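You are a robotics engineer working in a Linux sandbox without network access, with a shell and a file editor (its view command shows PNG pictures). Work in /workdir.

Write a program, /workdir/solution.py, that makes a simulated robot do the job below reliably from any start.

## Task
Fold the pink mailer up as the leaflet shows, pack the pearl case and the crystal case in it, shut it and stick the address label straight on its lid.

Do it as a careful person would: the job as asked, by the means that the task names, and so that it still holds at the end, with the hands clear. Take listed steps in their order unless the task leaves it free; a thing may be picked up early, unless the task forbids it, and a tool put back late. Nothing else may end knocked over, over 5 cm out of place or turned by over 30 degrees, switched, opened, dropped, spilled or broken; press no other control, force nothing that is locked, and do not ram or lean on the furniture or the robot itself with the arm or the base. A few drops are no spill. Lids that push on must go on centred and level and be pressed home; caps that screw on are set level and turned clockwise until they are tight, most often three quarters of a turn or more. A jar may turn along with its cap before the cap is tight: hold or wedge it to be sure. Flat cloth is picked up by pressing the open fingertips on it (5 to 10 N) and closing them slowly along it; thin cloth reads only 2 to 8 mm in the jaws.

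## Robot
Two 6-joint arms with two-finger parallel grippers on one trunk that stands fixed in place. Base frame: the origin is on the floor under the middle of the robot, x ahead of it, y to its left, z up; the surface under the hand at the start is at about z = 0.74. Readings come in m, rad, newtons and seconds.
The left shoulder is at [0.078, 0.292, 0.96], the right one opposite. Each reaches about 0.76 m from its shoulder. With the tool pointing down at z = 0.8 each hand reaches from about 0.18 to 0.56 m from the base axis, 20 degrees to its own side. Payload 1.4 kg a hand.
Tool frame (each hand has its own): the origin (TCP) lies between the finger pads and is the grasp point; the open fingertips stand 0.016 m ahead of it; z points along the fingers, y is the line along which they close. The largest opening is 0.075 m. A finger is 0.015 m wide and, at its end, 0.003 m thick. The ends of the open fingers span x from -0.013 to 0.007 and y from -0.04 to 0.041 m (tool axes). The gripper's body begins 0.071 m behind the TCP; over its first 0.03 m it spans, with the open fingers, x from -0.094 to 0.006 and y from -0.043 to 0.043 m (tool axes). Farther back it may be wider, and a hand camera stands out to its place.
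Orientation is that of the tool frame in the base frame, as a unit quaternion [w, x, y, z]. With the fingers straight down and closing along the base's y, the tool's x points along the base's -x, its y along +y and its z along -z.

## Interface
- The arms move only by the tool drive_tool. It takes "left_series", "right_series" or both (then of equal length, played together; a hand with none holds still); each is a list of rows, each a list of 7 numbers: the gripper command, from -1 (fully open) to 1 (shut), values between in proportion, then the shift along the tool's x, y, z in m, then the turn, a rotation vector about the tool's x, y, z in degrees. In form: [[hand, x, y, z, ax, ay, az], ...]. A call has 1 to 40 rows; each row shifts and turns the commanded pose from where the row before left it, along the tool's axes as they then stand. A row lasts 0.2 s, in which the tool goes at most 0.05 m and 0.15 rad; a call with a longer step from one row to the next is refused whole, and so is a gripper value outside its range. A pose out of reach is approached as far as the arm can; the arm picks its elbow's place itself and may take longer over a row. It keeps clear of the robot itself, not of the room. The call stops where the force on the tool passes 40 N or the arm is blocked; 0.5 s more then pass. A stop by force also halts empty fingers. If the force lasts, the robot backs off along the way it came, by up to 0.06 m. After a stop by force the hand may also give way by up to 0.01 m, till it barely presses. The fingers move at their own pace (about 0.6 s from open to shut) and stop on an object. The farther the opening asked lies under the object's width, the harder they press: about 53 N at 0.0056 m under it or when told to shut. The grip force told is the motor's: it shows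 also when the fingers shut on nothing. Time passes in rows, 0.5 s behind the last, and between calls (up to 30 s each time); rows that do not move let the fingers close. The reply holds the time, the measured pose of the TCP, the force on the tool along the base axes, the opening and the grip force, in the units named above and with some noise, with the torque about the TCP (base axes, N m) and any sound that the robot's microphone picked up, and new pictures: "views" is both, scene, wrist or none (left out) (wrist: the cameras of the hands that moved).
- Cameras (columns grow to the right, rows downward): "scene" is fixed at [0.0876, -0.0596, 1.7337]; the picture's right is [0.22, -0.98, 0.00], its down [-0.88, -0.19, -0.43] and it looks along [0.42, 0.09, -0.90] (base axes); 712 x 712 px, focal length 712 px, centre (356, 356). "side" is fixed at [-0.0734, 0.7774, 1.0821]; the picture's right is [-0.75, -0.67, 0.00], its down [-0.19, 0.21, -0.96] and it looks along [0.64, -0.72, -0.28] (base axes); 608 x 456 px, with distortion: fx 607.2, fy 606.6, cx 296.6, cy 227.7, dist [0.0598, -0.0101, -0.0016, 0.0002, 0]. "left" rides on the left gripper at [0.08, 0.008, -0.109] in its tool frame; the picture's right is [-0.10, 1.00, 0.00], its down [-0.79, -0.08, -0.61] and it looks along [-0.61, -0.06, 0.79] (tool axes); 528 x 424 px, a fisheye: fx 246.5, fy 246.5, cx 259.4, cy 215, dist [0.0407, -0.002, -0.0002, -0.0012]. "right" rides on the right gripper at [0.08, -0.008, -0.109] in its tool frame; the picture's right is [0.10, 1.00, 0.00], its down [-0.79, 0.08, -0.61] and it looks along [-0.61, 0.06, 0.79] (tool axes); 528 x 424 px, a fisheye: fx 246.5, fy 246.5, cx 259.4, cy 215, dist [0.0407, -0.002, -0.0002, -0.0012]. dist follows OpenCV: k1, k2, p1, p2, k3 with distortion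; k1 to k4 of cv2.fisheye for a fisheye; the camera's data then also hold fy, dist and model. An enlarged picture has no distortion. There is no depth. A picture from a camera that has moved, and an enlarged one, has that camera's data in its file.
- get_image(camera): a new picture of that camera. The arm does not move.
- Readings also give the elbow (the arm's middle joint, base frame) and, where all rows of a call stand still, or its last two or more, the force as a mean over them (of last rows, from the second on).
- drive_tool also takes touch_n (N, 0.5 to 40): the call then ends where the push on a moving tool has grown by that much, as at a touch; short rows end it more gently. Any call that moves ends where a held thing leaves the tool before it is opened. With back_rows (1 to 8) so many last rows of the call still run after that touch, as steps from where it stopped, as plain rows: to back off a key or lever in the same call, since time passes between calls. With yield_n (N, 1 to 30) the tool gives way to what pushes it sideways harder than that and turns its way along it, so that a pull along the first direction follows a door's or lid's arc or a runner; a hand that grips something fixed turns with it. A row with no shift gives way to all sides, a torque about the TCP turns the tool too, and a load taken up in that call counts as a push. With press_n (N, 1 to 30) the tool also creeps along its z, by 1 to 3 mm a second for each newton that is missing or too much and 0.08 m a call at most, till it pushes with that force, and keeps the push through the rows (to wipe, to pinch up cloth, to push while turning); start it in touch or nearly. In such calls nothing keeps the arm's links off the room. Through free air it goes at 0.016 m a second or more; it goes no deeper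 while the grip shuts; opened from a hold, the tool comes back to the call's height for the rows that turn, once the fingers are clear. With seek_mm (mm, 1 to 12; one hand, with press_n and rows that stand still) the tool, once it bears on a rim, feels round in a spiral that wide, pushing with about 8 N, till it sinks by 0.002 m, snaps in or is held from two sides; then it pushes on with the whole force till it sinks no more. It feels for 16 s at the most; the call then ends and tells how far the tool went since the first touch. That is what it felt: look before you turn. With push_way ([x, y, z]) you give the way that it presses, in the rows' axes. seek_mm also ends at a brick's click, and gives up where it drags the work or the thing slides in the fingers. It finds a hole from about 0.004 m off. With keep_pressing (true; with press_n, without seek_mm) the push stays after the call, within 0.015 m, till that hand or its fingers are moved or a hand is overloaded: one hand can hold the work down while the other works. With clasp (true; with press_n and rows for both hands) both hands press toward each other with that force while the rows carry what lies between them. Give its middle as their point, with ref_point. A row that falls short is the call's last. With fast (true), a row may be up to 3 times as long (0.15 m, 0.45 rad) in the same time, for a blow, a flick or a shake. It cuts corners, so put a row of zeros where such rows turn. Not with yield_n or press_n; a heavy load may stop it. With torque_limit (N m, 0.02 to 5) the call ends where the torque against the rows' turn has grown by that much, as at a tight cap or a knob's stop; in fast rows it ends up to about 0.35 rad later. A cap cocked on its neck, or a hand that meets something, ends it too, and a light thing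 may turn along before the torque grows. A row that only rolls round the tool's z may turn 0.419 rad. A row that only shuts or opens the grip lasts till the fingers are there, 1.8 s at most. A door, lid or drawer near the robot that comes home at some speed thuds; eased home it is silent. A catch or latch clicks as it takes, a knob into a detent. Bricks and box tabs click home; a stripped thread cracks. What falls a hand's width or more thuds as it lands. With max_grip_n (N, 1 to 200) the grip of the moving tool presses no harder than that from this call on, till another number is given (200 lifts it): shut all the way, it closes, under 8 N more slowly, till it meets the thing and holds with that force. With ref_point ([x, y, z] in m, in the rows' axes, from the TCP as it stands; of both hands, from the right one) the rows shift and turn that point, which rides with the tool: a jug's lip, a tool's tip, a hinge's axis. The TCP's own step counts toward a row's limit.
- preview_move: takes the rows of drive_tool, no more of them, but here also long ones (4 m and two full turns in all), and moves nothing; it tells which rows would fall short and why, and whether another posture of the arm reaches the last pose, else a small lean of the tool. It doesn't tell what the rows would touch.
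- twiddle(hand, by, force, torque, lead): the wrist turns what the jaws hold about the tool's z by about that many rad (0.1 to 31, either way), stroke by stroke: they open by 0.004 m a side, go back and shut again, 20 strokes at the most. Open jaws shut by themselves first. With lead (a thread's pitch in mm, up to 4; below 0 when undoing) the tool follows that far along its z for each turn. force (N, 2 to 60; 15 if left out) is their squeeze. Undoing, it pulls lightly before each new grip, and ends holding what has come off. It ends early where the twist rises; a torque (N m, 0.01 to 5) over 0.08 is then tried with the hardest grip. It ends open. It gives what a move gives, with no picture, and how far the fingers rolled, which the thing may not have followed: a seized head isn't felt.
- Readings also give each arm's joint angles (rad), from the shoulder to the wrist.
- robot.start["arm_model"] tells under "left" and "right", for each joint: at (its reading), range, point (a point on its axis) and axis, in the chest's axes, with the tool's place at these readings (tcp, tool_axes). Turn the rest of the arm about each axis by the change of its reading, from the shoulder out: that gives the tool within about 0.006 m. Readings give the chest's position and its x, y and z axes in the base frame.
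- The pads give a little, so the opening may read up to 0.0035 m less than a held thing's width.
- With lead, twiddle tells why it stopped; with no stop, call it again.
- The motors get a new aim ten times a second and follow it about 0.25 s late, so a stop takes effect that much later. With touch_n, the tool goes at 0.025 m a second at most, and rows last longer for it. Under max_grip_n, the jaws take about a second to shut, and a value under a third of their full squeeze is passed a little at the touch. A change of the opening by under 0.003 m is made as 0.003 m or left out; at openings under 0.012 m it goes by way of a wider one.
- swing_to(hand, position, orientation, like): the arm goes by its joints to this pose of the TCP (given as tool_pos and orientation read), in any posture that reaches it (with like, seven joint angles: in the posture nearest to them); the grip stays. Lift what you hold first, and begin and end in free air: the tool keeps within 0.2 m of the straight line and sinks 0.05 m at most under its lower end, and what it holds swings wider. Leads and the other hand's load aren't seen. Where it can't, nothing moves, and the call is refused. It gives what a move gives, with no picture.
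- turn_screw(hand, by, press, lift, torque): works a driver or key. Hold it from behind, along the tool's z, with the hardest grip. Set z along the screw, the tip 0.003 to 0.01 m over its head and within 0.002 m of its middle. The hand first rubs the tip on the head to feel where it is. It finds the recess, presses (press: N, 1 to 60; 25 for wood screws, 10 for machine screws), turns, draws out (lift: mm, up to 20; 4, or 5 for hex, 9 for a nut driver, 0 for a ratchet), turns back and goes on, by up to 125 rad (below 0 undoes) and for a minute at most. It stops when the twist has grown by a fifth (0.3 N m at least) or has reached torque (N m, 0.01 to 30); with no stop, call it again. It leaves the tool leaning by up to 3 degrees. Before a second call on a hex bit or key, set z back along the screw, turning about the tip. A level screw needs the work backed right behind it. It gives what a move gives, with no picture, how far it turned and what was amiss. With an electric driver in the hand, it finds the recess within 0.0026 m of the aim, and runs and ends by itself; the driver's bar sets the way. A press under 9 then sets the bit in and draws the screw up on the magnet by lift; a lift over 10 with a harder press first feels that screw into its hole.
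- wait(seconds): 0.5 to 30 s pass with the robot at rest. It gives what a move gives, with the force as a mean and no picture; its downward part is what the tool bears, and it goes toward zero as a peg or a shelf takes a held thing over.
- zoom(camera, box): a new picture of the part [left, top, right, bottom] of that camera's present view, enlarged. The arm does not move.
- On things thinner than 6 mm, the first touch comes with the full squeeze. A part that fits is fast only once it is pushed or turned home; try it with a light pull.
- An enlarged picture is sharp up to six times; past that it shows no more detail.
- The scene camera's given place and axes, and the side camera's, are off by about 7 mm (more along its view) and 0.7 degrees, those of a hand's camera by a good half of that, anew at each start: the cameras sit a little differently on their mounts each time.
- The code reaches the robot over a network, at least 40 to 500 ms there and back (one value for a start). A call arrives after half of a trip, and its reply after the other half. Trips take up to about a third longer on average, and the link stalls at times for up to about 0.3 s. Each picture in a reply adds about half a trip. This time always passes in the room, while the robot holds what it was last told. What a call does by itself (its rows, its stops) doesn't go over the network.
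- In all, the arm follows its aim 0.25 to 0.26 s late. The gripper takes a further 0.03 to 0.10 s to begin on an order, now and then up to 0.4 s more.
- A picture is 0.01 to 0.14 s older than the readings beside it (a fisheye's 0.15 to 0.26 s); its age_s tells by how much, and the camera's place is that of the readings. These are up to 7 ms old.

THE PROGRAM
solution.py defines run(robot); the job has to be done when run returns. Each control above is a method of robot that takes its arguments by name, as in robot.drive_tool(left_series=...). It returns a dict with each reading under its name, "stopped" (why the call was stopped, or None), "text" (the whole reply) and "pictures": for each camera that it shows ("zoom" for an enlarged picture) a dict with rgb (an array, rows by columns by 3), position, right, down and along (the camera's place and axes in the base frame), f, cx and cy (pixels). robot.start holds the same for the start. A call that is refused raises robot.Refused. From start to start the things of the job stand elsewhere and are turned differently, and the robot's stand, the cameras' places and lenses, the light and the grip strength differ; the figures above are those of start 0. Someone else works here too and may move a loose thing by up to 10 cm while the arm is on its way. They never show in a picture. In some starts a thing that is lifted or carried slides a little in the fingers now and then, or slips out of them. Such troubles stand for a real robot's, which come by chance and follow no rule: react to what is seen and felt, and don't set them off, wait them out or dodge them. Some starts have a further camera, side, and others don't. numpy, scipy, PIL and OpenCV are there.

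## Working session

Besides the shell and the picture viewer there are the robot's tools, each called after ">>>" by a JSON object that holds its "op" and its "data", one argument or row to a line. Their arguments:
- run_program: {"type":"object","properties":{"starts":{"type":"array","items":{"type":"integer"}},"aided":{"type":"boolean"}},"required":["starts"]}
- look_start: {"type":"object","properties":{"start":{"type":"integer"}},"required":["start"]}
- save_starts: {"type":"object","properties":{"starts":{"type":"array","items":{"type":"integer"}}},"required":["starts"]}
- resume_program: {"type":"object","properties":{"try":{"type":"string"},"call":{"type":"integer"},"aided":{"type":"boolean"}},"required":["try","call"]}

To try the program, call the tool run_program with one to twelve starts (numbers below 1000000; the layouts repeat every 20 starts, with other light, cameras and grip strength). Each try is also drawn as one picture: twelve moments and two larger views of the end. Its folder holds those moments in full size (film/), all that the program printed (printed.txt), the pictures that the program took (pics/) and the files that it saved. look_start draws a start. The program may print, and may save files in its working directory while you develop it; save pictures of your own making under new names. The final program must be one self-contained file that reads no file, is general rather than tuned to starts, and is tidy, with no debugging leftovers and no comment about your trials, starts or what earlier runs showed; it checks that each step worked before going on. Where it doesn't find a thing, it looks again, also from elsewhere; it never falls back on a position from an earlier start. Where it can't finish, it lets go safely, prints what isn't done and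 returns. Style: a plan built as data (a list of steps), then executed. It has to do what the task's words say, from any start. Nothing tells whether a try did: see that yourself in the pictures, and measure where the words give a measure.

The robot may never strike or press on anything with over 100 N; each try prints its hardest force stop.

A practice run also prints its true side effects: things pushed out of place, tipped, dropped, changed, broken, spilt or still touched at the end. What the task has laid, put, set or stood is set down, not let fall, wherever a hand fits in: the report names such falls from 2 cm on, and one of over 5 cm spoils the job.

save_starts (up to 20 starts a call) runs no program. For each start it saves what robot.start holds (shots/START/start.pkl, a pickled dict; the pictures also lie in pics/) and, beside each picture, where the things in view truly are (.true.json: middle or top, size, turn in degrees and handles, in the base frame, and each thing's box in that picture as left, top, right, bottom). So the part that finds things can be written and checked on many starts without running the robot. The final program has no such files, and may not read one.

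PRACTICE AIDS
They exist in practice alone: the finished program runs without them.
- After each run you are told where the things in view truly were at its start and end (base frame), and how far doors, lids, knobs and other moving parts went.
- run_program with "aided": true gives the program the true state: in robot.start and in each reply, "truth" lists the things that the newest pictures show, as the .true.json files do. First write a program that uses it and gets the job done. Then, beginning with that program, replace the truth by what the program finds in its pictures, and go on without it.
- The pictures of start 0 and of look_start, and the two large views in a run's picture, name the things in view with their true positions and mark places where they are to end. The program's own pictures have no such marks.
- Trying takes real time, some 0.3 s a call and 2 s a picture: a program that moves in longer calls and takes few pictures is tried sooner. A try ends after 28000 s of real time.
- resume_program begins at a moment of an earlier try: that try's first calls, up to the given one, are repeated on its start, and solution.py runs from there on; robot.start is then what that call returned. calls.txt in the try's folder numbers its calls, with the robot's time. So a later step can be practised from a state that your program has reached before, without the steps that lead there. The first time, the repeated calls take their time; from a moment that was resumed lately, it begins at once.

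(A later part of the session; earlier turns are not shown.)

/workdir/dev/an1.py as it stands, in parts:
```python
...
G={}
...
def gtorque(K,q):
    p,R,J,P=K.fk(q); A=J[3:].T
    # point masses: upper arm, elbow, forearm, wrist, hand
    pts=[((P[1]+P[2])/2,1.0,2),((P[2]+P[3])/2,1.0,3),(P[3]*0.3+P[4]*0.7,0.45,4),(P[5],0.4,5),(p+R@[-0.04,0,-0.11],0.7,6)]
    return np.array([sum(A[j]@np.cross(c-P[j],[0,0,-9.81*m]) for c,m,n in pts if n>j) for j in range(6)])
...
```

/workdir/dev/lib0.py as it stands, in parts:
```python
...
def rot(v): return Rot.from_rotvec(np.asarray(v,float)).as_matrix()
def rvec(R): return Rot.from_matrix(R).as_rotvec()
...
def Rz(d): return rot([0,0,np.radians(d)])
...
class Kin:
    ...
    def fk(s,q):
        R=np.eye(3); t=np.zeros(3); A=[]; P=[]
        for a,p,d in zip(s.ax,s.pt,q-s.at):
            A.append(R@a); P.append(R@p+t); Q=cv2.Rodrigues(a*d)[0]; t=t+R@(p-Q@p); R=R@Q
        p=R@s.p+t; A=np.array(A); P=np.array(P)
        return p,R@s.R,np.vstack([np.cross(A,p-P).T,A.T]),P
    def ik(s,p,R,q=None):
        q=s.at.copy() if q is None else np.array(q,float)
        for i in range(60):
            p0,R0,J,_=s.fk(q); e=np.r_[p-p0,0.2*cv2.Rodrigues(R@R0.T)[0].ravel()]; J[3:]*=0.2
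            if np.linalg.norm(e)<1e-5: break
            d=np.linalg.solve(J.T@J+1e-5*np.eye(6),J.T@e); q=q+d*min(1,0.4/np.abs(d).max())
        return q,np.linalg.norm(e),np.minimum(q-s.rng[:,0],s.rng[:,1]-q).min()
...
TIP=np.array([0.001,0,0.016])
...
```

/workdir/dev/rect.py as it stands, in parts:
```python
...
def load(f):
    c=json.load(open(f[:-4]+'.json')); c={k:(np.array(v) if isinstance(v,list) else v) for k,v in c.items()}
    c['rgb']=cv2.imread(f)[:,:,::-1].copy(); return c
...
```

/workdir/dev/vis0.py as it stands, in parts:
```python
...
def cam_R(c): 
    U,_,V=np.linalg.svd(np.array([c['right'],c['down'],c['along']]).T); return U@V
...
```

View /workdir/view/m.png

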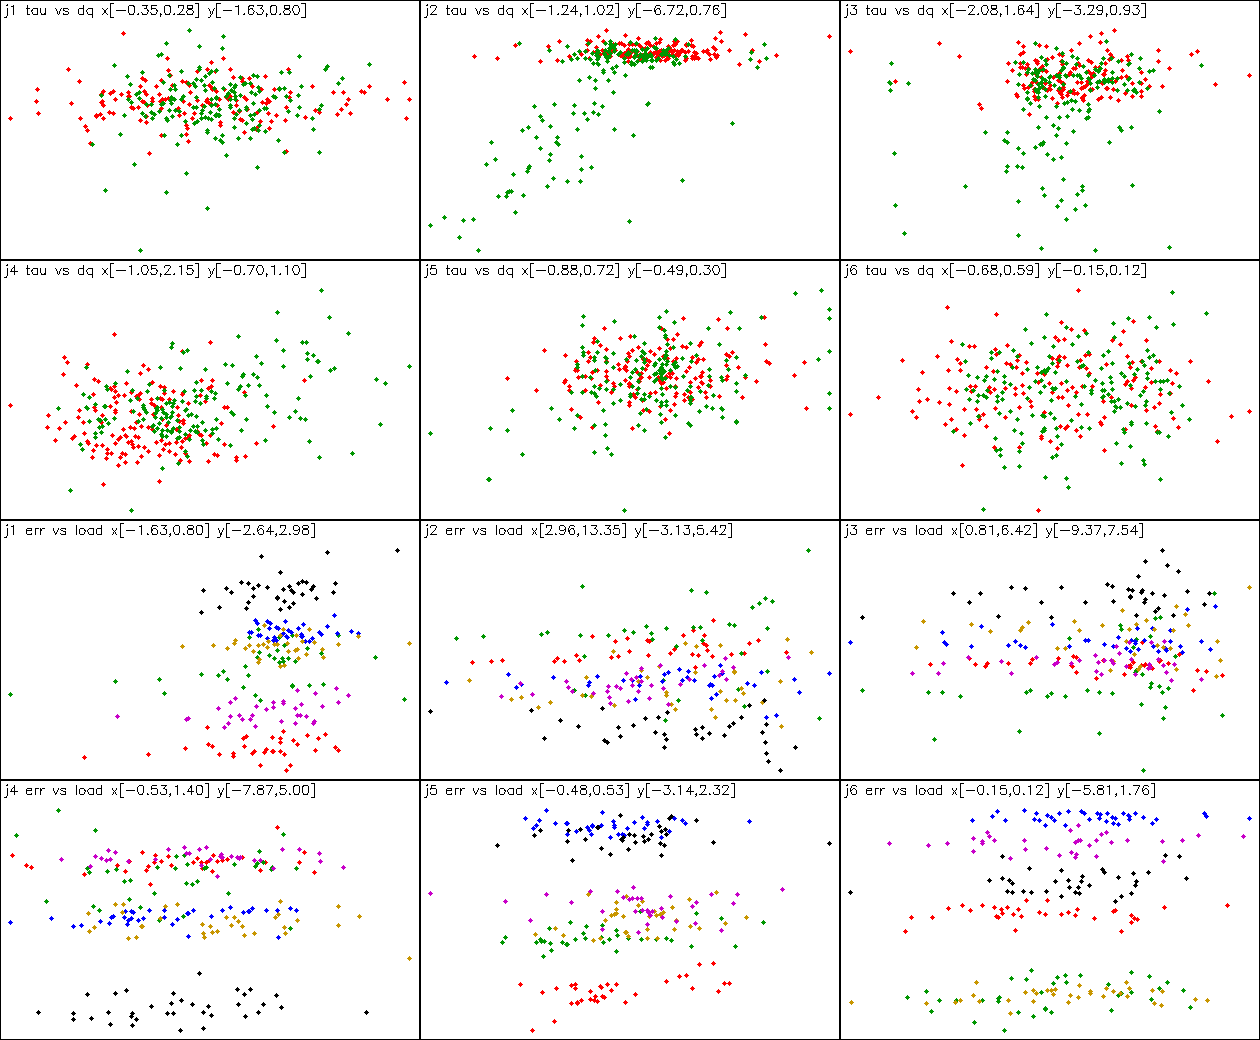

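```bash
cd /workdir/dev; cat > an2.py <<'E'
from an1 import *
def pred(o,x,opt):
    K=o['K']; tq=o['tg']+o['tau']*opt.get('ext',1)
    q=o['q']+x[:6]+x[12:18]*tq*opt['c']+x[18:24]*np.tanh(tq/0.15)*opt['b']+x[24:30]*np.sin(o['q']-o['qm'])*opt['s']
    p,R,_,_=K.fk(q); return p+R@(o['cp']+x[6:9]),R@rot(x[9:12])@o['cR'],p,R
def resid(x,g,opt):
    r=[]
    for o in g:
        p,R,_,_=pred(o,x,opt); F=o['fit']; tp=o['cR'].T@(TIP-o['cp'])
        M=o['M']; Q=Rz(np.degrees(x[32])); fp=M+Q@(F['p']-M)+[x[30],x[31],0]; fR=Q@F['R']
        r+=list((p+R@tp-fp-fR@tp)*1000)+list(np.degrees(rvec(R@fR.T))*3)
    return np.r_[r,x[:6]/0.1,x[6:9]/0.01,x[9:12]/0.02,x[12:30]/0.03,x[30:32]/0.0004,x[32]/0.002]
for k,g in G.items():
    for o in g:
        if o.get('fit'):
            o['tg']=gtorque(o['K'],o['q']); o['cp']=o['R'].T@(o['cam']['position']-o['p']); o['cR']=o['R'].T@cam_R(o['cam'])
    qm=np.mean([o['q'] for o in g],0)
    for o in g: o['qm']=qm
if __name__=='__main__':
  for k,g in G.items():
    g=[o for o in g if o.get('fit') and o['kind']=='free']
    print(k,g[0]['cp'],np.std([o['cp'] for o in g],0))
    for opt in (dict(c=0,b=0,s=0),dict(c=1,b=0,s=0),dict(c=1,b=1,s=0),dict(c=1,b=1,s=1)):
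        s=least_squares(resid,np.zeros(33),args=(g,opt),loss='soft_l1'); r=s.fun[:6*len(g)].reshape(-1,6); x=s.x
        print('  ',opt,'rms mm',np.round(r[:,:3].std(0),2),'deg',np.round(r[:,3:].std(0)/3,2))
        if opt['b'] and not opt['s']: print('      off',np.round(np.degrees(x[:6]),2),'cam',np.round(x[6:9]*1000,1),np.round(np.degrees(x[9:12]),2),'c',np.round(np.degrees(x[12:18]),2),'b',np.round(np.degrees(x[18:24]),2))
E
python3 an2.py
```

```text
('14', 'left') [ 0.08    0.0076 -0.1091] [0.0003 0.0002 0.0001]
   {'c': 0, 'b': 0, 's': 0} rms mm [0.99 1.08 0.83] deg [0.17 0.21 0.19]
   {'c': 1, 'b': 0, 's': 0} rms mm [0.98 1.12 0.77] deg [0.14 0.16 0.17]
   {'c': 1, 'b': 1, 's': 0} rms mm [1.03 1.06 0.76] deg [0.15 0.17 0.16]
      off [-1.68  1.62 -1.    1.74 -2.   -0.88] cam [-1.6  1.2 -0.1] [ 0.23  0.02 -0.01] c [-0.15 -0.03  0.04  0.05 -0.21  0.04] b [ 0.11  0.14 -0.09  0.11  0.19 -0.27]
   {'c': 1, 'b': 1, 's': 1} rms mm [0.89 0.72 0.71] deg [0.15 0.14 0.15]
('14', 'right') [ 0.0802 -0.0083 -0.1095] [0.0002 0.0003 0.0002]
   {'c': 0, 'b': 0, 's': 0} rms mm [0.68 0.85 0.86] deg [0.17 0.19 0.13]
   {'c': 1, 'b': 0, 's': 0} rms mm [0.67 0.8  0.81] deg [0.16 0.16 0.13]
   {'c': 1, 'b': 1, 's': 0} rms mm [0.67 0.72 0.8 ] deg [0.14 0.16 0.13]
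      off [-0.43  0.35  0.05 -0.38 -0.75 -4.75] cam [-1.4  7.7 -1.3] [ 0.02  0.32 -0.34] c [ 0.1   0.04 -0.03  0.28 -1.61  0.01] b [-0.01  0.03  0.   -0.03  0.49  0.04]
   {'c': 1, 'b': 1, 's': 1} rms mm [0.7  0.57 0.72] deg [0.14 0.13 0.13]
('15', 'left') [ 0.0804  0.0079 -0.1095] [0.0002 0.0004 0.0002]
   {'c': 0, 'b': 0, 's': 0} rms mm [0.84 1.09 0.64] deg [0.16 0.14 0.15]
   {'c': 1, 'b': 0, 's': 0} rms mm [0.78 0.91 0.61] deg [0.11 0.14 0.14]
   {'c': 1, 'b': 1, 's': 0} rms mm [0.71 0.88 0.59] deg [0.11 0.13 0.15]
      off [ 0.57 -0.    0.08 -1.21  1.93  1.13] cam [ 0.6 -2.4  0.6] [0.06 0.1  0.04] c [ 0.64  0.02  0.08  0.   -0.71  0.08] b [-0.17 -0.    0.01  0.18  0.16  0.03]
   {'c': 1, 'b': 1, 's': 1} rms mm [0.62 0.58 0.55] deg [0.12 0.11 0.15]
('15', 'right') [ 0.0807 -0.0077 -0.1099] [0.0004 0.0003 0.0002]
   {'c': 0, 'b': 0, 's': 0} rms mm [0.97 1.17 1.09] deg [0.22 0.15 0.19]
   {'c': 1, 'b': 0, 's': 0} rms mm [0.89 1.01 0.98] deg [0.21 0.16 0.19]
   {'c': 1, 'b': 1, 's': 0} rms mm [0.89 1.01 0.98] deg [0.21 0.16 0.19]
      off [ 0.01  0.24  0.01 -1.42 -0.36 -4.89] cam [ 0.9  5.  -0.7] [-0.23 -0.38 -0.32] c [ 0.2   0.04  0.09  0.28  0.02 -0.13] b [-0.01  0.02  0.   -0.11  0.06 -0.03]
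   {'c': 1, 'b': 1, 's': 1} rms mm [0.88 0.74 0.9 ] deg [0.2  0.14 0.2 ]
('16', 'left') [ 0.0803  0.0084 -0.1093] [0.0002 0.0004 0.0002]
   {'c': 0, 'b': 0, 's': 0} rms mm [0.92 0.97 0.74] deg [0.2  0.17 0.13]
   {'c': 1, 'b': 0, 's': 0} rms mm [0.94 0.78 0.76] deg [0.17 0.13 0.15]
   {'c': 1, 'b': 1, 's': 0} rms mm [0.85 0.75 0.76] deg [0.17 0.13 0.15]
      off [-0.87  0.83 -0.02  0.48 -0.15  1.28] cam [-1.3 -0.9 -7.2] [ 0.05 -0.29 -0.07] c [ 0.35  0.01 -0.04  0.24 -0.98 -0.01] b [-0.01  0.07 -0.    0.1   0.37 -0.08]
   {'c': 1, 'b': 1, 's': 1} rms mm [0.77 0.48 0.6 ] deg [0.18 0.11 0.15]
('16', 'right') [ 0.0795 -0.0073 -0.1099] [0.0004 0.0003 0.0002]
   {'c': 0, 'b': 0, 's': 0} rms mm [0.75 0.99 0.67] deg [0.18 0.16 0.17]
   {'c': 1, 'b': 0, 's': 0} rms mm [0.82 1.   0.55] deg [0.16 0.14 0.17]
   {'c': 1, 'b': 1, 's': 0} rms mm [0.76 0.95 0.52] deg [0.14 0.14 0.16]
      off [ 1.13 -1.46  1.74 -5.27  1.25 -2.23] cam [-1.5 -0.4  1.5] [ 0.21 -0.1  -0.06] c [-0.4   0.12 -0.05  0.16 -0.65 -0.02] b [ 0.08 -0.13  0.15  0.02  0.35 -0.13]
   {'c': 1, 'b': 1, 's': 1} rms mm [0.76 0.73 0.69] deg [0.19 0.17 0.16]
```

```bash
cd /workdir/dev; cat > an3.py <<'E'
from an2 import *
n=0
for k,g in list(G.items())[:3]:
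    prev=None
    for o in g:
        if o['kind']=='press' and np.linalg.norm(o['r'][o['h']+'_ft_force'])>2 or (o['kind']=='press' and prev is not None and prev['kind']=='free'):
            n+=1
            if n<26: print(k[0],k[1][0],'F',np.array(o['r'][o['h']+'_ft_force']),'dp',np.round((o['p']-o['cmd'][0])*1000,1),'dq',np.round(np.degrees(o['q']-o['qc']),2),'tau',np.round(o['tau'],2))
        prev=o
# true tip height while pressing, and hysteresis
for k,g in G.items():
    for a,b in zip(g[:-1],g[1:]): b['dir']=np.sign(b['q']-a['q'])
    g[0]['dir']=np.zeros(6)
import an2
def pred(o,x,opt):
    K=o['K']; tq=o['tg']+o['tau']
    q=o['q2']+x[:6]+x[12:18]*tq*opt['c']+x[18:24]*np.tanh(tq/0.1)*opt['b']+x[24:30]*o['dir']*opt['s']
    p,R,_,_=K.fk(q); return p+R@(o['cp2']+x[6:9]),R@rot(x[9:12])@o['cR2'],p,R
an2.pred=pred
for k,g in G.items():
    g=[o for o in g if o.get('fit')]
    cp=np.mean([o['cp'] for o in g],0); cR=Rot.from_matrix([o['cR'] for o in g]).mean().as_matrix()
    for o in g:
        R=cam_R(o['cam'])@cR.T; o['q2']=o['K'].ik(o['cam']['position']-R@cp,R,o['q'])[0]; o['cp2']=cp; o['cR2']=cR
    gp=[o for o in g if o['kind']=='press']; g=[o for o in g if o['kind']=='free']
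    for opt in (dict(c=0,b=0,s=0),dict(c=0,b=0,s=1),dict(c=1,b=1,s=1)):
        s=least_squares(resid,np.zeros(33),args=(g,opt),loss='soft_l1'); r=s.fun[:6*len(g)].reshape(-1,6); x=s.x
        print(k,list(opt.values()),'rms mm',np.round(r[:,:3].std(0),2),'deg',np.round(r[:,3:].std(0)/3,2),'dir',np.round(np.degrees(x[24:30]),2))
E
python3 an3.py
```

```text
14 l F [-1.1 -0.2  0.7] dp [ 1.2 -0.5  1.3] dq [ 0.08 -0.01 -0.36  0.33  0.29  0.35] tau [ 0.33 -0.12  0.17  0.19 -0.16 -0.03]
14 l F [-0.1 -0.6  2. ] dp [0.7 0.2 1.1] dq [ 0.03 -0.13 -0.08  0.17  0.29  0.3 ] tau [ 0.21 -0.78 -0.48 -0.05 -0.12  0.03]
14 l F [1.  0.6 6.8] dp [0.5 0.4 3.2] dq [-0.02 -0.4  -0.19  0.62  0.19  0.23] tau [-0.43 -2.61 -1.56 -0.12  0.06  0.01]
14 l F [-1.7  2.3 13.6] dp [-0.1  0.1  5.3] dq [ 0.03 -0.57 -0.48  1.32  0.1   0.19] tau [-0.4  -4.56 -1.7   0.58 -0.05 -0.1 ]
14 l F [-0.1 -0.5  0.6] dp [1.2 0.3 0.4] dq [ 0.17  0.02 -0.27  0.2   0.72  0.12] tau [ 0.21 -0.28 -0.21 -0.05 -0.12 -0.01]
14 l F [-0.7  1.   3.9] dp [1.8 0.5 2.5] dq [ 0.1  -0.2  -0.43  0.59  0.72  0.22] tau [-0.15 -1.35 -0.4   0.25 -0.07 -0.05]
14 l F [0.  2.5 8.5] dp [1.  0.4 4.6] dq [-0.07 -0.51 -0.31  0.79  0.1  -0.02] tau [-0.79 -3.13 -1.26  0.31  0.02 -0.09]
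14 l F [ 0.1  3.5 14.5] dp [1.  0.3 7. ] dq [-0.04 -0.76 -0.51  1.35  0.15  0.17] tau [-1.18 -5.45 -2.35  0.39 -0.06 -0.07]
14 l F [-0.3  0.2  0.7] dp [ 0.4 -0.3 -0.4] dq [ 0.09  0.21 -0.23  0.17  0.24  0.38] tau [ 0.02 -0.15  0.03  0.09 -0.01 -0.02]
14 l F [-1.2  1.2  6.7] dp [-0.   0.3  1.3] dq [ 0.09 -0.01 -0.4   0.81  0.31  0.4 ] tau [-0.11 -1.78 -0.48  0.41  0.05 -0.04]
14 l F [-2.3  1.5 14.1] dp [-0.1  0.6  3.4] dq [ 0.11 -0.33 -0.51  1.32  0.38  0.31] tau [ 0.07 -3.91 -1.34  0.67 -0.   -0.12]
14 l F [-1.1  0.   0.5] dp [1.4 1.  0.5] dq [-0.08  0.07 -0.28  0.26  0.35 -0.14] tau [ 0.34 -0.07  0.18  0.19 -0.17 -0.04]
14 l F [-0.3  0.8  7.3] dp [1.6 0.6 3.1] dq [-0.09 -0.09 -0.65  0.85  0.25 -0.15] tau [-0.16 -2.82 -1.2   0.32 -0.08 -0.06]
14 l F [-0.5  1.4 11.6] dp [0.9 0.2 5.2] dq [ 0.   -0.39 -0.62  1.13  0.25 -0.06] tau [-0.28 -4.39 -1.79  0.61 -0.12 -0.11]
14 r F [-1.6 -0.3  1.3] dp [-0.6 -1.1  0.4] dq [-0.05 -0.33  0.51 -0.21  0.05  0.22] tau [ 0.39 -0.24  0.27  0.34 -0.17 -0.05]
14 r F [ 0.7 -0.2  2.2] dp [-0.  -0.9  1. ] dq [-0.06 -0.23  0.14  0.16  0.1   0.21] tau [-0.23 -0.94 -0.6  -0.09  0.04 -0.02]
14 r F [-0.8 -0.5  5.1] dp [-0.1 -0.9  3.4] dq [-0.15 -0.54  0.14  0.48 -0.15  0.27] tau [ 0.09 -1.78 -0.63  0.28 -0.29 -0.02]
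14 r F [ 1.1 -1.2 10.6] dp [-0.9 -0.3  5.6] dq [-0.16 -0.77  0.08  0.84 -0.51  0.26] tau [-0.69 -4.17 -2.15  0.04 -0.29  0.02]
14 r F [ 1.  -4.6 15.4] dp [-1.2 -0.3  7.9] dq [-0.15 -0.99 -0.11  1.41 -0.55  0.26] tau [-1.63 -5.68 -2.34  0.52 -0.13 -0.1 ]
14 r F [-0.4 -1.  -0.4] dp [-0.6 -0.3 -0.3] dq [-0.1  -0.22  0.54 -0.46 -0.27  0.3 ] tau [-0.17  0.36  0.46  0.25  0.1  -0.06]
14 r F [ 0.5 -2.   6.5] dp [-1.5  0.3  2.4] dq [ 0.04 -0.6   0.53 -0.07 -0.27  0.34] tau [-0.73 -2.33 -0.95  0.28  0.08 -0.06]
14 r F [-0.9 -1.9  9.1] dp [-1.5 -0.1  4.8] dq [-0.04 -0.89  0.45  0.37 -0.36  0.26] tau [-0.31 -3.07 -1.    0.61 -0.16 -0.09]
14 r F [ 1.9 -1.7 16.3] dp [-2.  -0.1  7.2] dq [-0.1  -1.08  0.2   1.   -0.64  0.08] tau [-0.99 -6.3  -3.29  0.14 -0.2  -0.05]
14 r F [-0.6 -0.1 -0.4] dp [-0.7  0.5  1.2] dq [ 0.   -0.74  1.19 -0.66 -0.2   0.29] tau [ 0.17  0.3   0.24  0.13 -0.05  0.  ]
14 r F [1.6 1.4 0.1] dp [-0.4 -0.5 -1.8] dq [-0.11 -0.19  0.8  -0.57 -0.24  0.21] tau [-0.02 -0.49 -0.63 -0.54 -0.01  0.03]
('14', 'left') [0, 0, 0] rms mm [0.99 1.08 0.83] deg [0.17 0.21 0.19] dir [0. 0. 0. 0. 0. 0.]
('14', 'left') [0, 0, 1] rms mm [0.72 0.73 0.76] deg [0.16 0.19 0.17] dir [-0.16 -0.06  0.04  0.04 -0.05  0.01]
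('14', 'left') [1, 1, 1] rms mm [0.69 0.74 0.71] deg [0.13 0.14 0.15] dir [-0.16 -0.03  0.07  0.04 -0.03  0.01]
('14', 'right') [0, 0, 0] rms mm [0.68 0.85 0.86] deg [0.17 0.19 0.13] dir [ 0.  0. -0. -0.  0. -0.]
('14', 'right') [0, 0, 1] rms mm [0.72 0.77 0.86] deg [0.16 0.18 0.12] dir [-0.04 -0.01 -0.06 -0.02 -0.02 -0.02]
('14', 'right') [1, 1, 1] rms mm [0.67 0.65 0.79] deg [0.12 0.17 0.12] dir [-0.03 -0.07 -0.07 -0.07 -0.02 -0.02]
('15', 'left') [0, 0, 0] rms mm [0.84 1.09 0.65] deg [0.16 0.14 0.14] dir [ 0.  0.  0.  0. -0. -0.]
('15', 'left') [0, 0, 1] rms mm [0.86 0.88 0.68] deg [0.14 0.12 0.12] dir [-0.07 -0.02 -0.02 -0.08 -0.04 -0.03]
('15', 'left') [1, 1, 1] rms mm [0.65 0.75 0.59] deg [0.11 0.11 0.12] dir [-0.08 -0.05  0.01 -0.02 -0.04 -0.03]
('15', 'right') [0, 0, 0] rms mm [0.97 1.16 1.09] deg [0.22 0.15 0.19] dir [-0. -0.  0.  0.  0. -0.]
('15', 'right') [0, 0, 1] rms mm [0.96 0.85 1.06] deg [0.21 0.15 0.19] dir [-0.1   0.   -0.06 -0.04 -0.06  0.06]
('15', 'right') [1, 1, 1] rms mm [0.8  0.74 1.01] deg [0.21 0.16 0.19] dir [-0.1  -0.03  0.01 -0.01 -0.06  0.07]
('16', 'left') [0, 0, 0] rms mm [0.92 0.97 0.74] deg [0.2  0.17 0.13] dir [ 0. -0.  0. -0.  0. -0.]
('16', 'left') [0, 0, 1] rms mm [0.79 0.71 0.7 ] deg [0.21 0.17 0.14] dir [-0.11 -0.03 -0.02 -0.07  0.07  0.03]
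('16', 'left') [1, 1, 1] rms mm [0.74 0.59 0.68] deg [0.17 0.15 0.14] dir [-0.09 -0.03 -0.02 -0.08  0.06  0.03]
('16', 'right') [0, 0, 0] rms mm [0.75 0.99 0.67] deg [0.18 0.16 0.17] dir [-0.  0. -0. -0.  0. -0.]
('16', 'right') [0, 0, 1] rms mm [0.59 0.9  0.67] deg [0.18 0.17 0.15] dir [-0.07  0.02 -0.02 -0.01  0.04  0.01]
('16', 'right') [1, 1, 1] rms mm [0.64 0.89 0.51] deg [0.14 0.13 0.14] dir [-0.06 -0.03 -0.01  0.    0.02  0.01]
```

```bash
cd /workdir
cd dev; cat > a_core.py <<'E'
"""Fold the pink mailer, pack the two cases in it, shut it and label it."""
import cv2
import numpy as np
from scipy.optimize import least_squares
from scipy.spatial.transform import Rotation

HANDS = ('left', 'right')
TABLE = 0.74
UP = np.array([0.0, 0.0, 1.0])
DOWN = np.diag([-1.0, 1.0, -1.0])
TIP = np.array([0.001, 0.0, 0.016])         # middle of the fingers' ends, tool frame
OPENING = 0.075


class Trouble(Exception):
    """A step that could not be done."""


# ---------------------------------------------------------------- small geometry

def rot(vector):
    return cv2.Rodrigues(np.asarray(vector, float))[0]


def rotvec(matrix):
    return Rotation.from_matrix(matrix).as_rotvec()


def turn(axis, degrees):
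    return rot(np.radians(degrees) * np.asarray(axis, float))


def unit(vector):
    vector = np.asarray(vector, float)
    return vector / (np.linalg.norm(vector, axis=-1, keepdims=True) + 1e-12)


def heading(degrees):
    return np.array([np.cos(np.radians(degrees)), np.sin(np.radians(degrees)), 0.0])


def wrap(degrees, period=360.0):
    return (degrees + period / 2) % period - period / 2


def stance(body, tilt=0.0, lean=0.0):
    """Fingers down with the gripper's body toward `body`, then its back end tilted toward `lean`."""
    return turn(heading(lean + 90), tilt) @ turn(UP, body) @ DOWN


def orthonormal(matrix):
    u, _, v = np.linalg.svd(matrix)
    return u @ v


# ---------------------------------------------------------------- arms

class Arm:
    """Closed-form kinematics of one arm, with the joint offsets found by calibration.

    A posture is (azimuth, upper arm's slope, forearm's slope, wrist's slope, side tilt, roll).
    """

    def __init__(self, model, chest):
        used = [0, 1, 3, 4, 5, 6]
        points = np.array(model['point'])[used] + chest
        axes = unit(np.array(model['axis'])[used])
        tool = orthonormal(np.array(model['tool_axes']).T)
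        tcp = np.array(model['tcp']) + chest
        self.foot = np.r_[points[0, :2], points[1, 2]]
        wrist = points[5] + axes[5] * ((points[4] - points[5]) @ axes[5])
        self.lengths = np.linalg.norm(np.diff([self.foot, *points[1:4], wrist], axis=0), axis=1)
        self.hand = tool.T @ (tcp + tool @ TIP - wrist)
        self.home = self.posture(tcp + tool @ TIP, tool)
        across = heading(np.degrees(self.home[0]) + 90)
        pitch = -np.sign(axes[1:4] @ across)
        slopes = np.diag([np.sign(axes[0, 2]), 0, 0, 0, 0, np.sign(axes[5] @ tool[:, 2])])
        slopes[1:4, 1:4] = np.tril(np.ones((3, 3))) * pitch
        tilted = turn(axes[4], 1.0) @ tool
        slopes[4, 4] = np.sign(self.posture(wrist + tilted @ self.hand, tilted)[4] - self.home[4])
        self.to_joints = np.linalg.inv(slopes)
        self.at = np.array(model['at'])[used]
        self.range = np.array(model['range'])[used]
        self.offsets = np.zeros(6)
        self.mount = None

    def chain(self, posture):
        """Shoulder, elbow, wrist joint, wrist centre, fingertip, and the tool's axes."""
        g = np.asarray(posture, float)
        c, s = np.cos(g)[..., None], np.sin(g)[..., None]
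        out = np.concatenate([c[..., 0, :], s[..., 0, :], 0 * c[..., 0, :]], -1)
        across = np.cross(UP, out)
        points = [self.foot + self.lengths[0] * out]
        for i in (1, 2, 3):
            along = c[..., i, :] * out + s[..., i, :] * UP
            points.append(points[-1] + self.lengths[i] * along)
        z = c[..., 4, :] * along + s[..., 4, :] * across
        x0 = s[..., 3, :] * out - c[..., 3, :] * UP
        x = c[..., 5, :] * x0 + s[..., 5, :] * np.cross(z, x0)
        axes = np.stack([x, np.cross(z, x), z], -1)
        return points + [points[-1] + axes @ self.hand], axes

    def pose(self, posture):
        points, axes = self.chain(posture)
        return points[-1], axes

    def posture(self, tip, axes):
        """The posture for a fingertip pose; NaN where the arm is too short."""
        wrist = tip - axes @ self.hand - self.foot
        out = unit(wrist * [1, 1, 0])
        z = axes[..., 2]
        slope = np.arctan2(z[..., 2], (z * out).sum(-1))
        tilt = np.arcsin(np.clip((z * np.cross(UP, out)).sum(-1), -1, 1))
        x0 = np.sin(slope)[..., None] * out - np.cos(slope)[..., None] * UP
        roll = np.arctan2((axes[..., 0] * np.cross(z, x0)).sum(-1), (axes[..., 0] * x0).sum(-1))
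        r0, upper, fore, link = self.lengths
        r = (wrist * out).sum(-1) - r0 - link * np.cos(slope)
        h = wrist[..., 2] - link * np.sin(slope)
        d = np.hypot(r, h)
        with np.errstate(invalid='ignore'):
            first = np.arctan2(h, r) + np.arccos((upper ** 2 + d ** 2 - fore ** 2) / (2 * upper * d))
            second = np.arctan2(h, r) - np.arccos((fore ** 2 + d ** 2 - upper ** 2) / (2 * fore * d))
        return np.stack([np.arctan2(out[..., 1], out[..., 0]), first, second, slope, tilt, roll], -1)

    def margin(self, tip, axes):
        """How far (rad) the joints are from their ends at this true pose; negative if out of reach."""
        joints = self.at + (self.posture(tip, axes) - self.offsets - self.home) @ self.to_joints.T
        room = np.minimum(joints - self.range[:, 0], self.range[:, 1] - joints)
        return np.nan_to_num(room, nan=-1.0).min(-1)

    def true(self, tip, axes):
        return self.pose(self.posture(tip, axes) + self.offsets)

    def nominal(self, tip, axes):
        return self.pose(self.posture(tip, axes) - self.offsets)


# ---------------------------------------------------------------- cameras

class View:
    """A picture with its camera's pose and lens."""

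    def __init__(self, picture):
        self.rgb = picture['rgb']
        self.position = np.array(picture['position'], float)
        self.axes = orthonormal(np.array([picture['right'], picture['down'], picture['along']], float).T)
        self.focal = np.array([picture['f'], picture.get('fy', picture['f'])], float)
        self.centre = np.array([picture['cx'], picture['cy']], float)
        self.model = picture.get('model')
        self.dist = picture.get('dist')

    def lens(self, local):
        """Pixels of points that are given in the camera's frame."""
        if self.model == 'fisheye':
            radius = np.hypot(local[..., 0], local[..., 1])
            angle = np.arctan2(radius, local[..., 2])
            bent = angle * (1 + sum(k * angle ** (2 * i + 2) for i, k in enumerate(self.dist)))
            flat = local[..., :2] * (bent / np.maximum(radius, 1e-9))[..., None]
        else:
            flat = local[..., :2] / np.maximum(local[..., 2:], 1e-3)
            if self.model:
                k1, k2, p1, p2, k3 = self.dist
                a, b = flat[..., 0], flat[..., 1]
                r2 = np.minimum(a * a + b * b, 1.5)
                gain = 1 + k1 * r2 + k2 * r2 ** 2 + k3 * r2 ** 3
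                flat = np.stack([a * gain + 2 * p1 * a * b + p2 * (r2 + 2 * a * a),
                                 b * gain + p1 * (r2 + 2 * b * b) + 2 * p2 * a * b], -1)
        return flat * self.focal + self.centre

    def project(self, points):
        return self.lens((np.asarray(points) - self.position) @ self.axes)

    def sample(self, image, pixels):
        flat = np.clip(pixels - 0.5, -9, 9999).astype(np.float32)
        return cv2.remap(image, flat[..., 0], flat[..., 1], cv2.INTER_LINEAR, borderValue=0)

    def inside(self, pixels, border=4):
        size = np.array(self.rgb.shape[1::-1])
        return ((pixels > border) & (pixels < size - border)).all(-1)

    def plan(self, centre, half, pixel, height):
        """The picture as seen from straight above on a level plane; rows go along x, columns along y."""
        steps = np.arange(-half, half + pixel / 2, pixel)
        grid = np.stack(np.broadcast_arrays(centre[0] + steps[:, None], centre[1] + steps[None], height), -1)
        return self.sample(self.rgb, self.project(grid)), grid
E
cat > t_kin.py <<'E'
from a_core import *
import pickle
out=pickle.load(open('cal.pkl','rb')); E=[];Q=[]
for o in out:
    if o['kind']=='scene': continue
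    h=o['h']; A=Arm(o['model'],np.array([0,0,0.96])); r=o['r']; w,x,y,z=r[h+'_orientation']; R=Rotation.from_quat([x,y,z,w]).as_matrix(); p=np.array(r[h+'_tool_pos'])+R@TIP
    g=A.posture(p,R); p2,R2=A.pose(g); E.append([np.linalg.norm(p2-p),np.linalg.norm(R2-R)])
    Q.append(A.at+A.to_joints@(g-A.home)-np.array(r[h+'_joint angles'])[[0,1,3,4,5,6]])
print(np.max(E,0),np.abs(Q).max(0),A.lengths,A.hand,A.foot)
E
python3 t_kin.py
cat > t_tip.py <<'E'
from a_core import *
import pickle
ims=[]
for s in range(0,8):
    S=pickle.load(open(f'/workdir/shots/{s}/start.pkl','rb'))
    for h in HANDS:
        v=View(S['pictures'][h]); w,x,y,z=S[h+'_orientation']; R=Rotation.from_quat([x,y,z,w]).as_matrix(); p=np.array(S[h+'_tool_pos'])
        print(s,h,np.round(R.T@(v.position-p),4),np.round(np.degrees(rotvec(R.T@v.axes)),2),v.focal,v.centre)
E
python3 t_tip.py | head -8
```

```text
[1.21998760e-12 2.67949743e-12] [0.00212047 0.00364588 0.00721872 0.00585453 0.00295115 0.00261363] [0.02002498 0.26393548 0.25228345 0.07400268] [4.50031710e-02 9.57188540e-07 1.82300915e-01] [ 0.06 -0.3   0.96]
0 left [ 0.0797  0.0075 -0.1094] [-28.41 -31.3   91.75] [246.5 246.5] [259.4 215. ]
0 right [ 0.0801 -0.0078 -0.1099] [-30.5  -27.67  81.16] [246.5 246.5] [259.4 215. ]
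1 left [ 0.0796  0.0082 -0.1092] [-28.44 -31.41  91.81] [246.5 246.5] [259.4 215. ]
1 right [ 0.08   -0.008  -0.1097] [-30.49 -27.85  81.07] [246.5 246.5] [259.4 215. ]
2 left [ 0.0799  0.0078 -0.1092] [-28.56 -31.34  91.76] [246.5 246.5] [259.4 215. ]
2 right [ 0.08   -0.0083 -0.1098] [-30.62 -27.74  81.05] [246.5 246.5] [259.4 215. ]
3 left [ 0.0803  0.0072 -0.1091] [-28.54 -31.33  91.79] [246.5 246.5] [259.4 215. ]
3 right [ 0.0803 -0.0077 -0.1101] [-30.62 -27.69  81.17] [246.5 246.5] [259.4 215. ]
```

```bash
cd /workdir/dev; cat > t_beam.py <<'E'
from a_core import *
import pickle
def S(s): return pickle.load(open(f'/workdir/shots/{s}/start.pkl','rb'))
def ray(v,u): return v.position,unit(v.axes@np.r_[(np.array(u)-v.centre)/v.focal,1])
def tri(rs):
    A=sum(np.eye(3)-np.outer(d,d) for p,d in rs); return np.linalg.solve(A,sum((np.eye(3)-np.outer(d,d))@p for p,d in rs))
V=lambda s,c:View(S(s)['pictures'][c])
print(tri([ray(V(0,'side'),(385,323)),ray(V(1,'scene'),(794-712,447)),ray(V(2,'scene'),(669,955-712))]))
print(tri([ray(V(1,'scene'),(772-712,585)),ray(V(6,'scene'),(71,1255-712)),ray(V(7,'scene'),(1324-712,757-712))]))
ims=[]
for s in range(20):
    v=V(s,'scene'); im,_=v.plan((0.42,0),0.55,0.003,0.74); im=np.ascontiguousarray(im[::-1,::-1,::-1])[30:-30]
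    for x in (0.2,0.4,0.6,0.8): cv2.line(im,(0,int((0.97-x)/0.003)-30),(8,int((0.97-x)/0.003)-30),(0,255,255))
    cv2.putText(im,str(s),(12,16),0,0.6,(0,255,255),2); ims.append(im)
cv2.imwrite('/workdir/view/m.png',np.vstack([np.hstack(ims[i:i+5]) for i in range(0,20,5)]))
E
python3 t_beam.py
```

```text
[0.17165992 0.42016225 0.87942658]
[-0.04898607  0.44227971  0.88346969]
```

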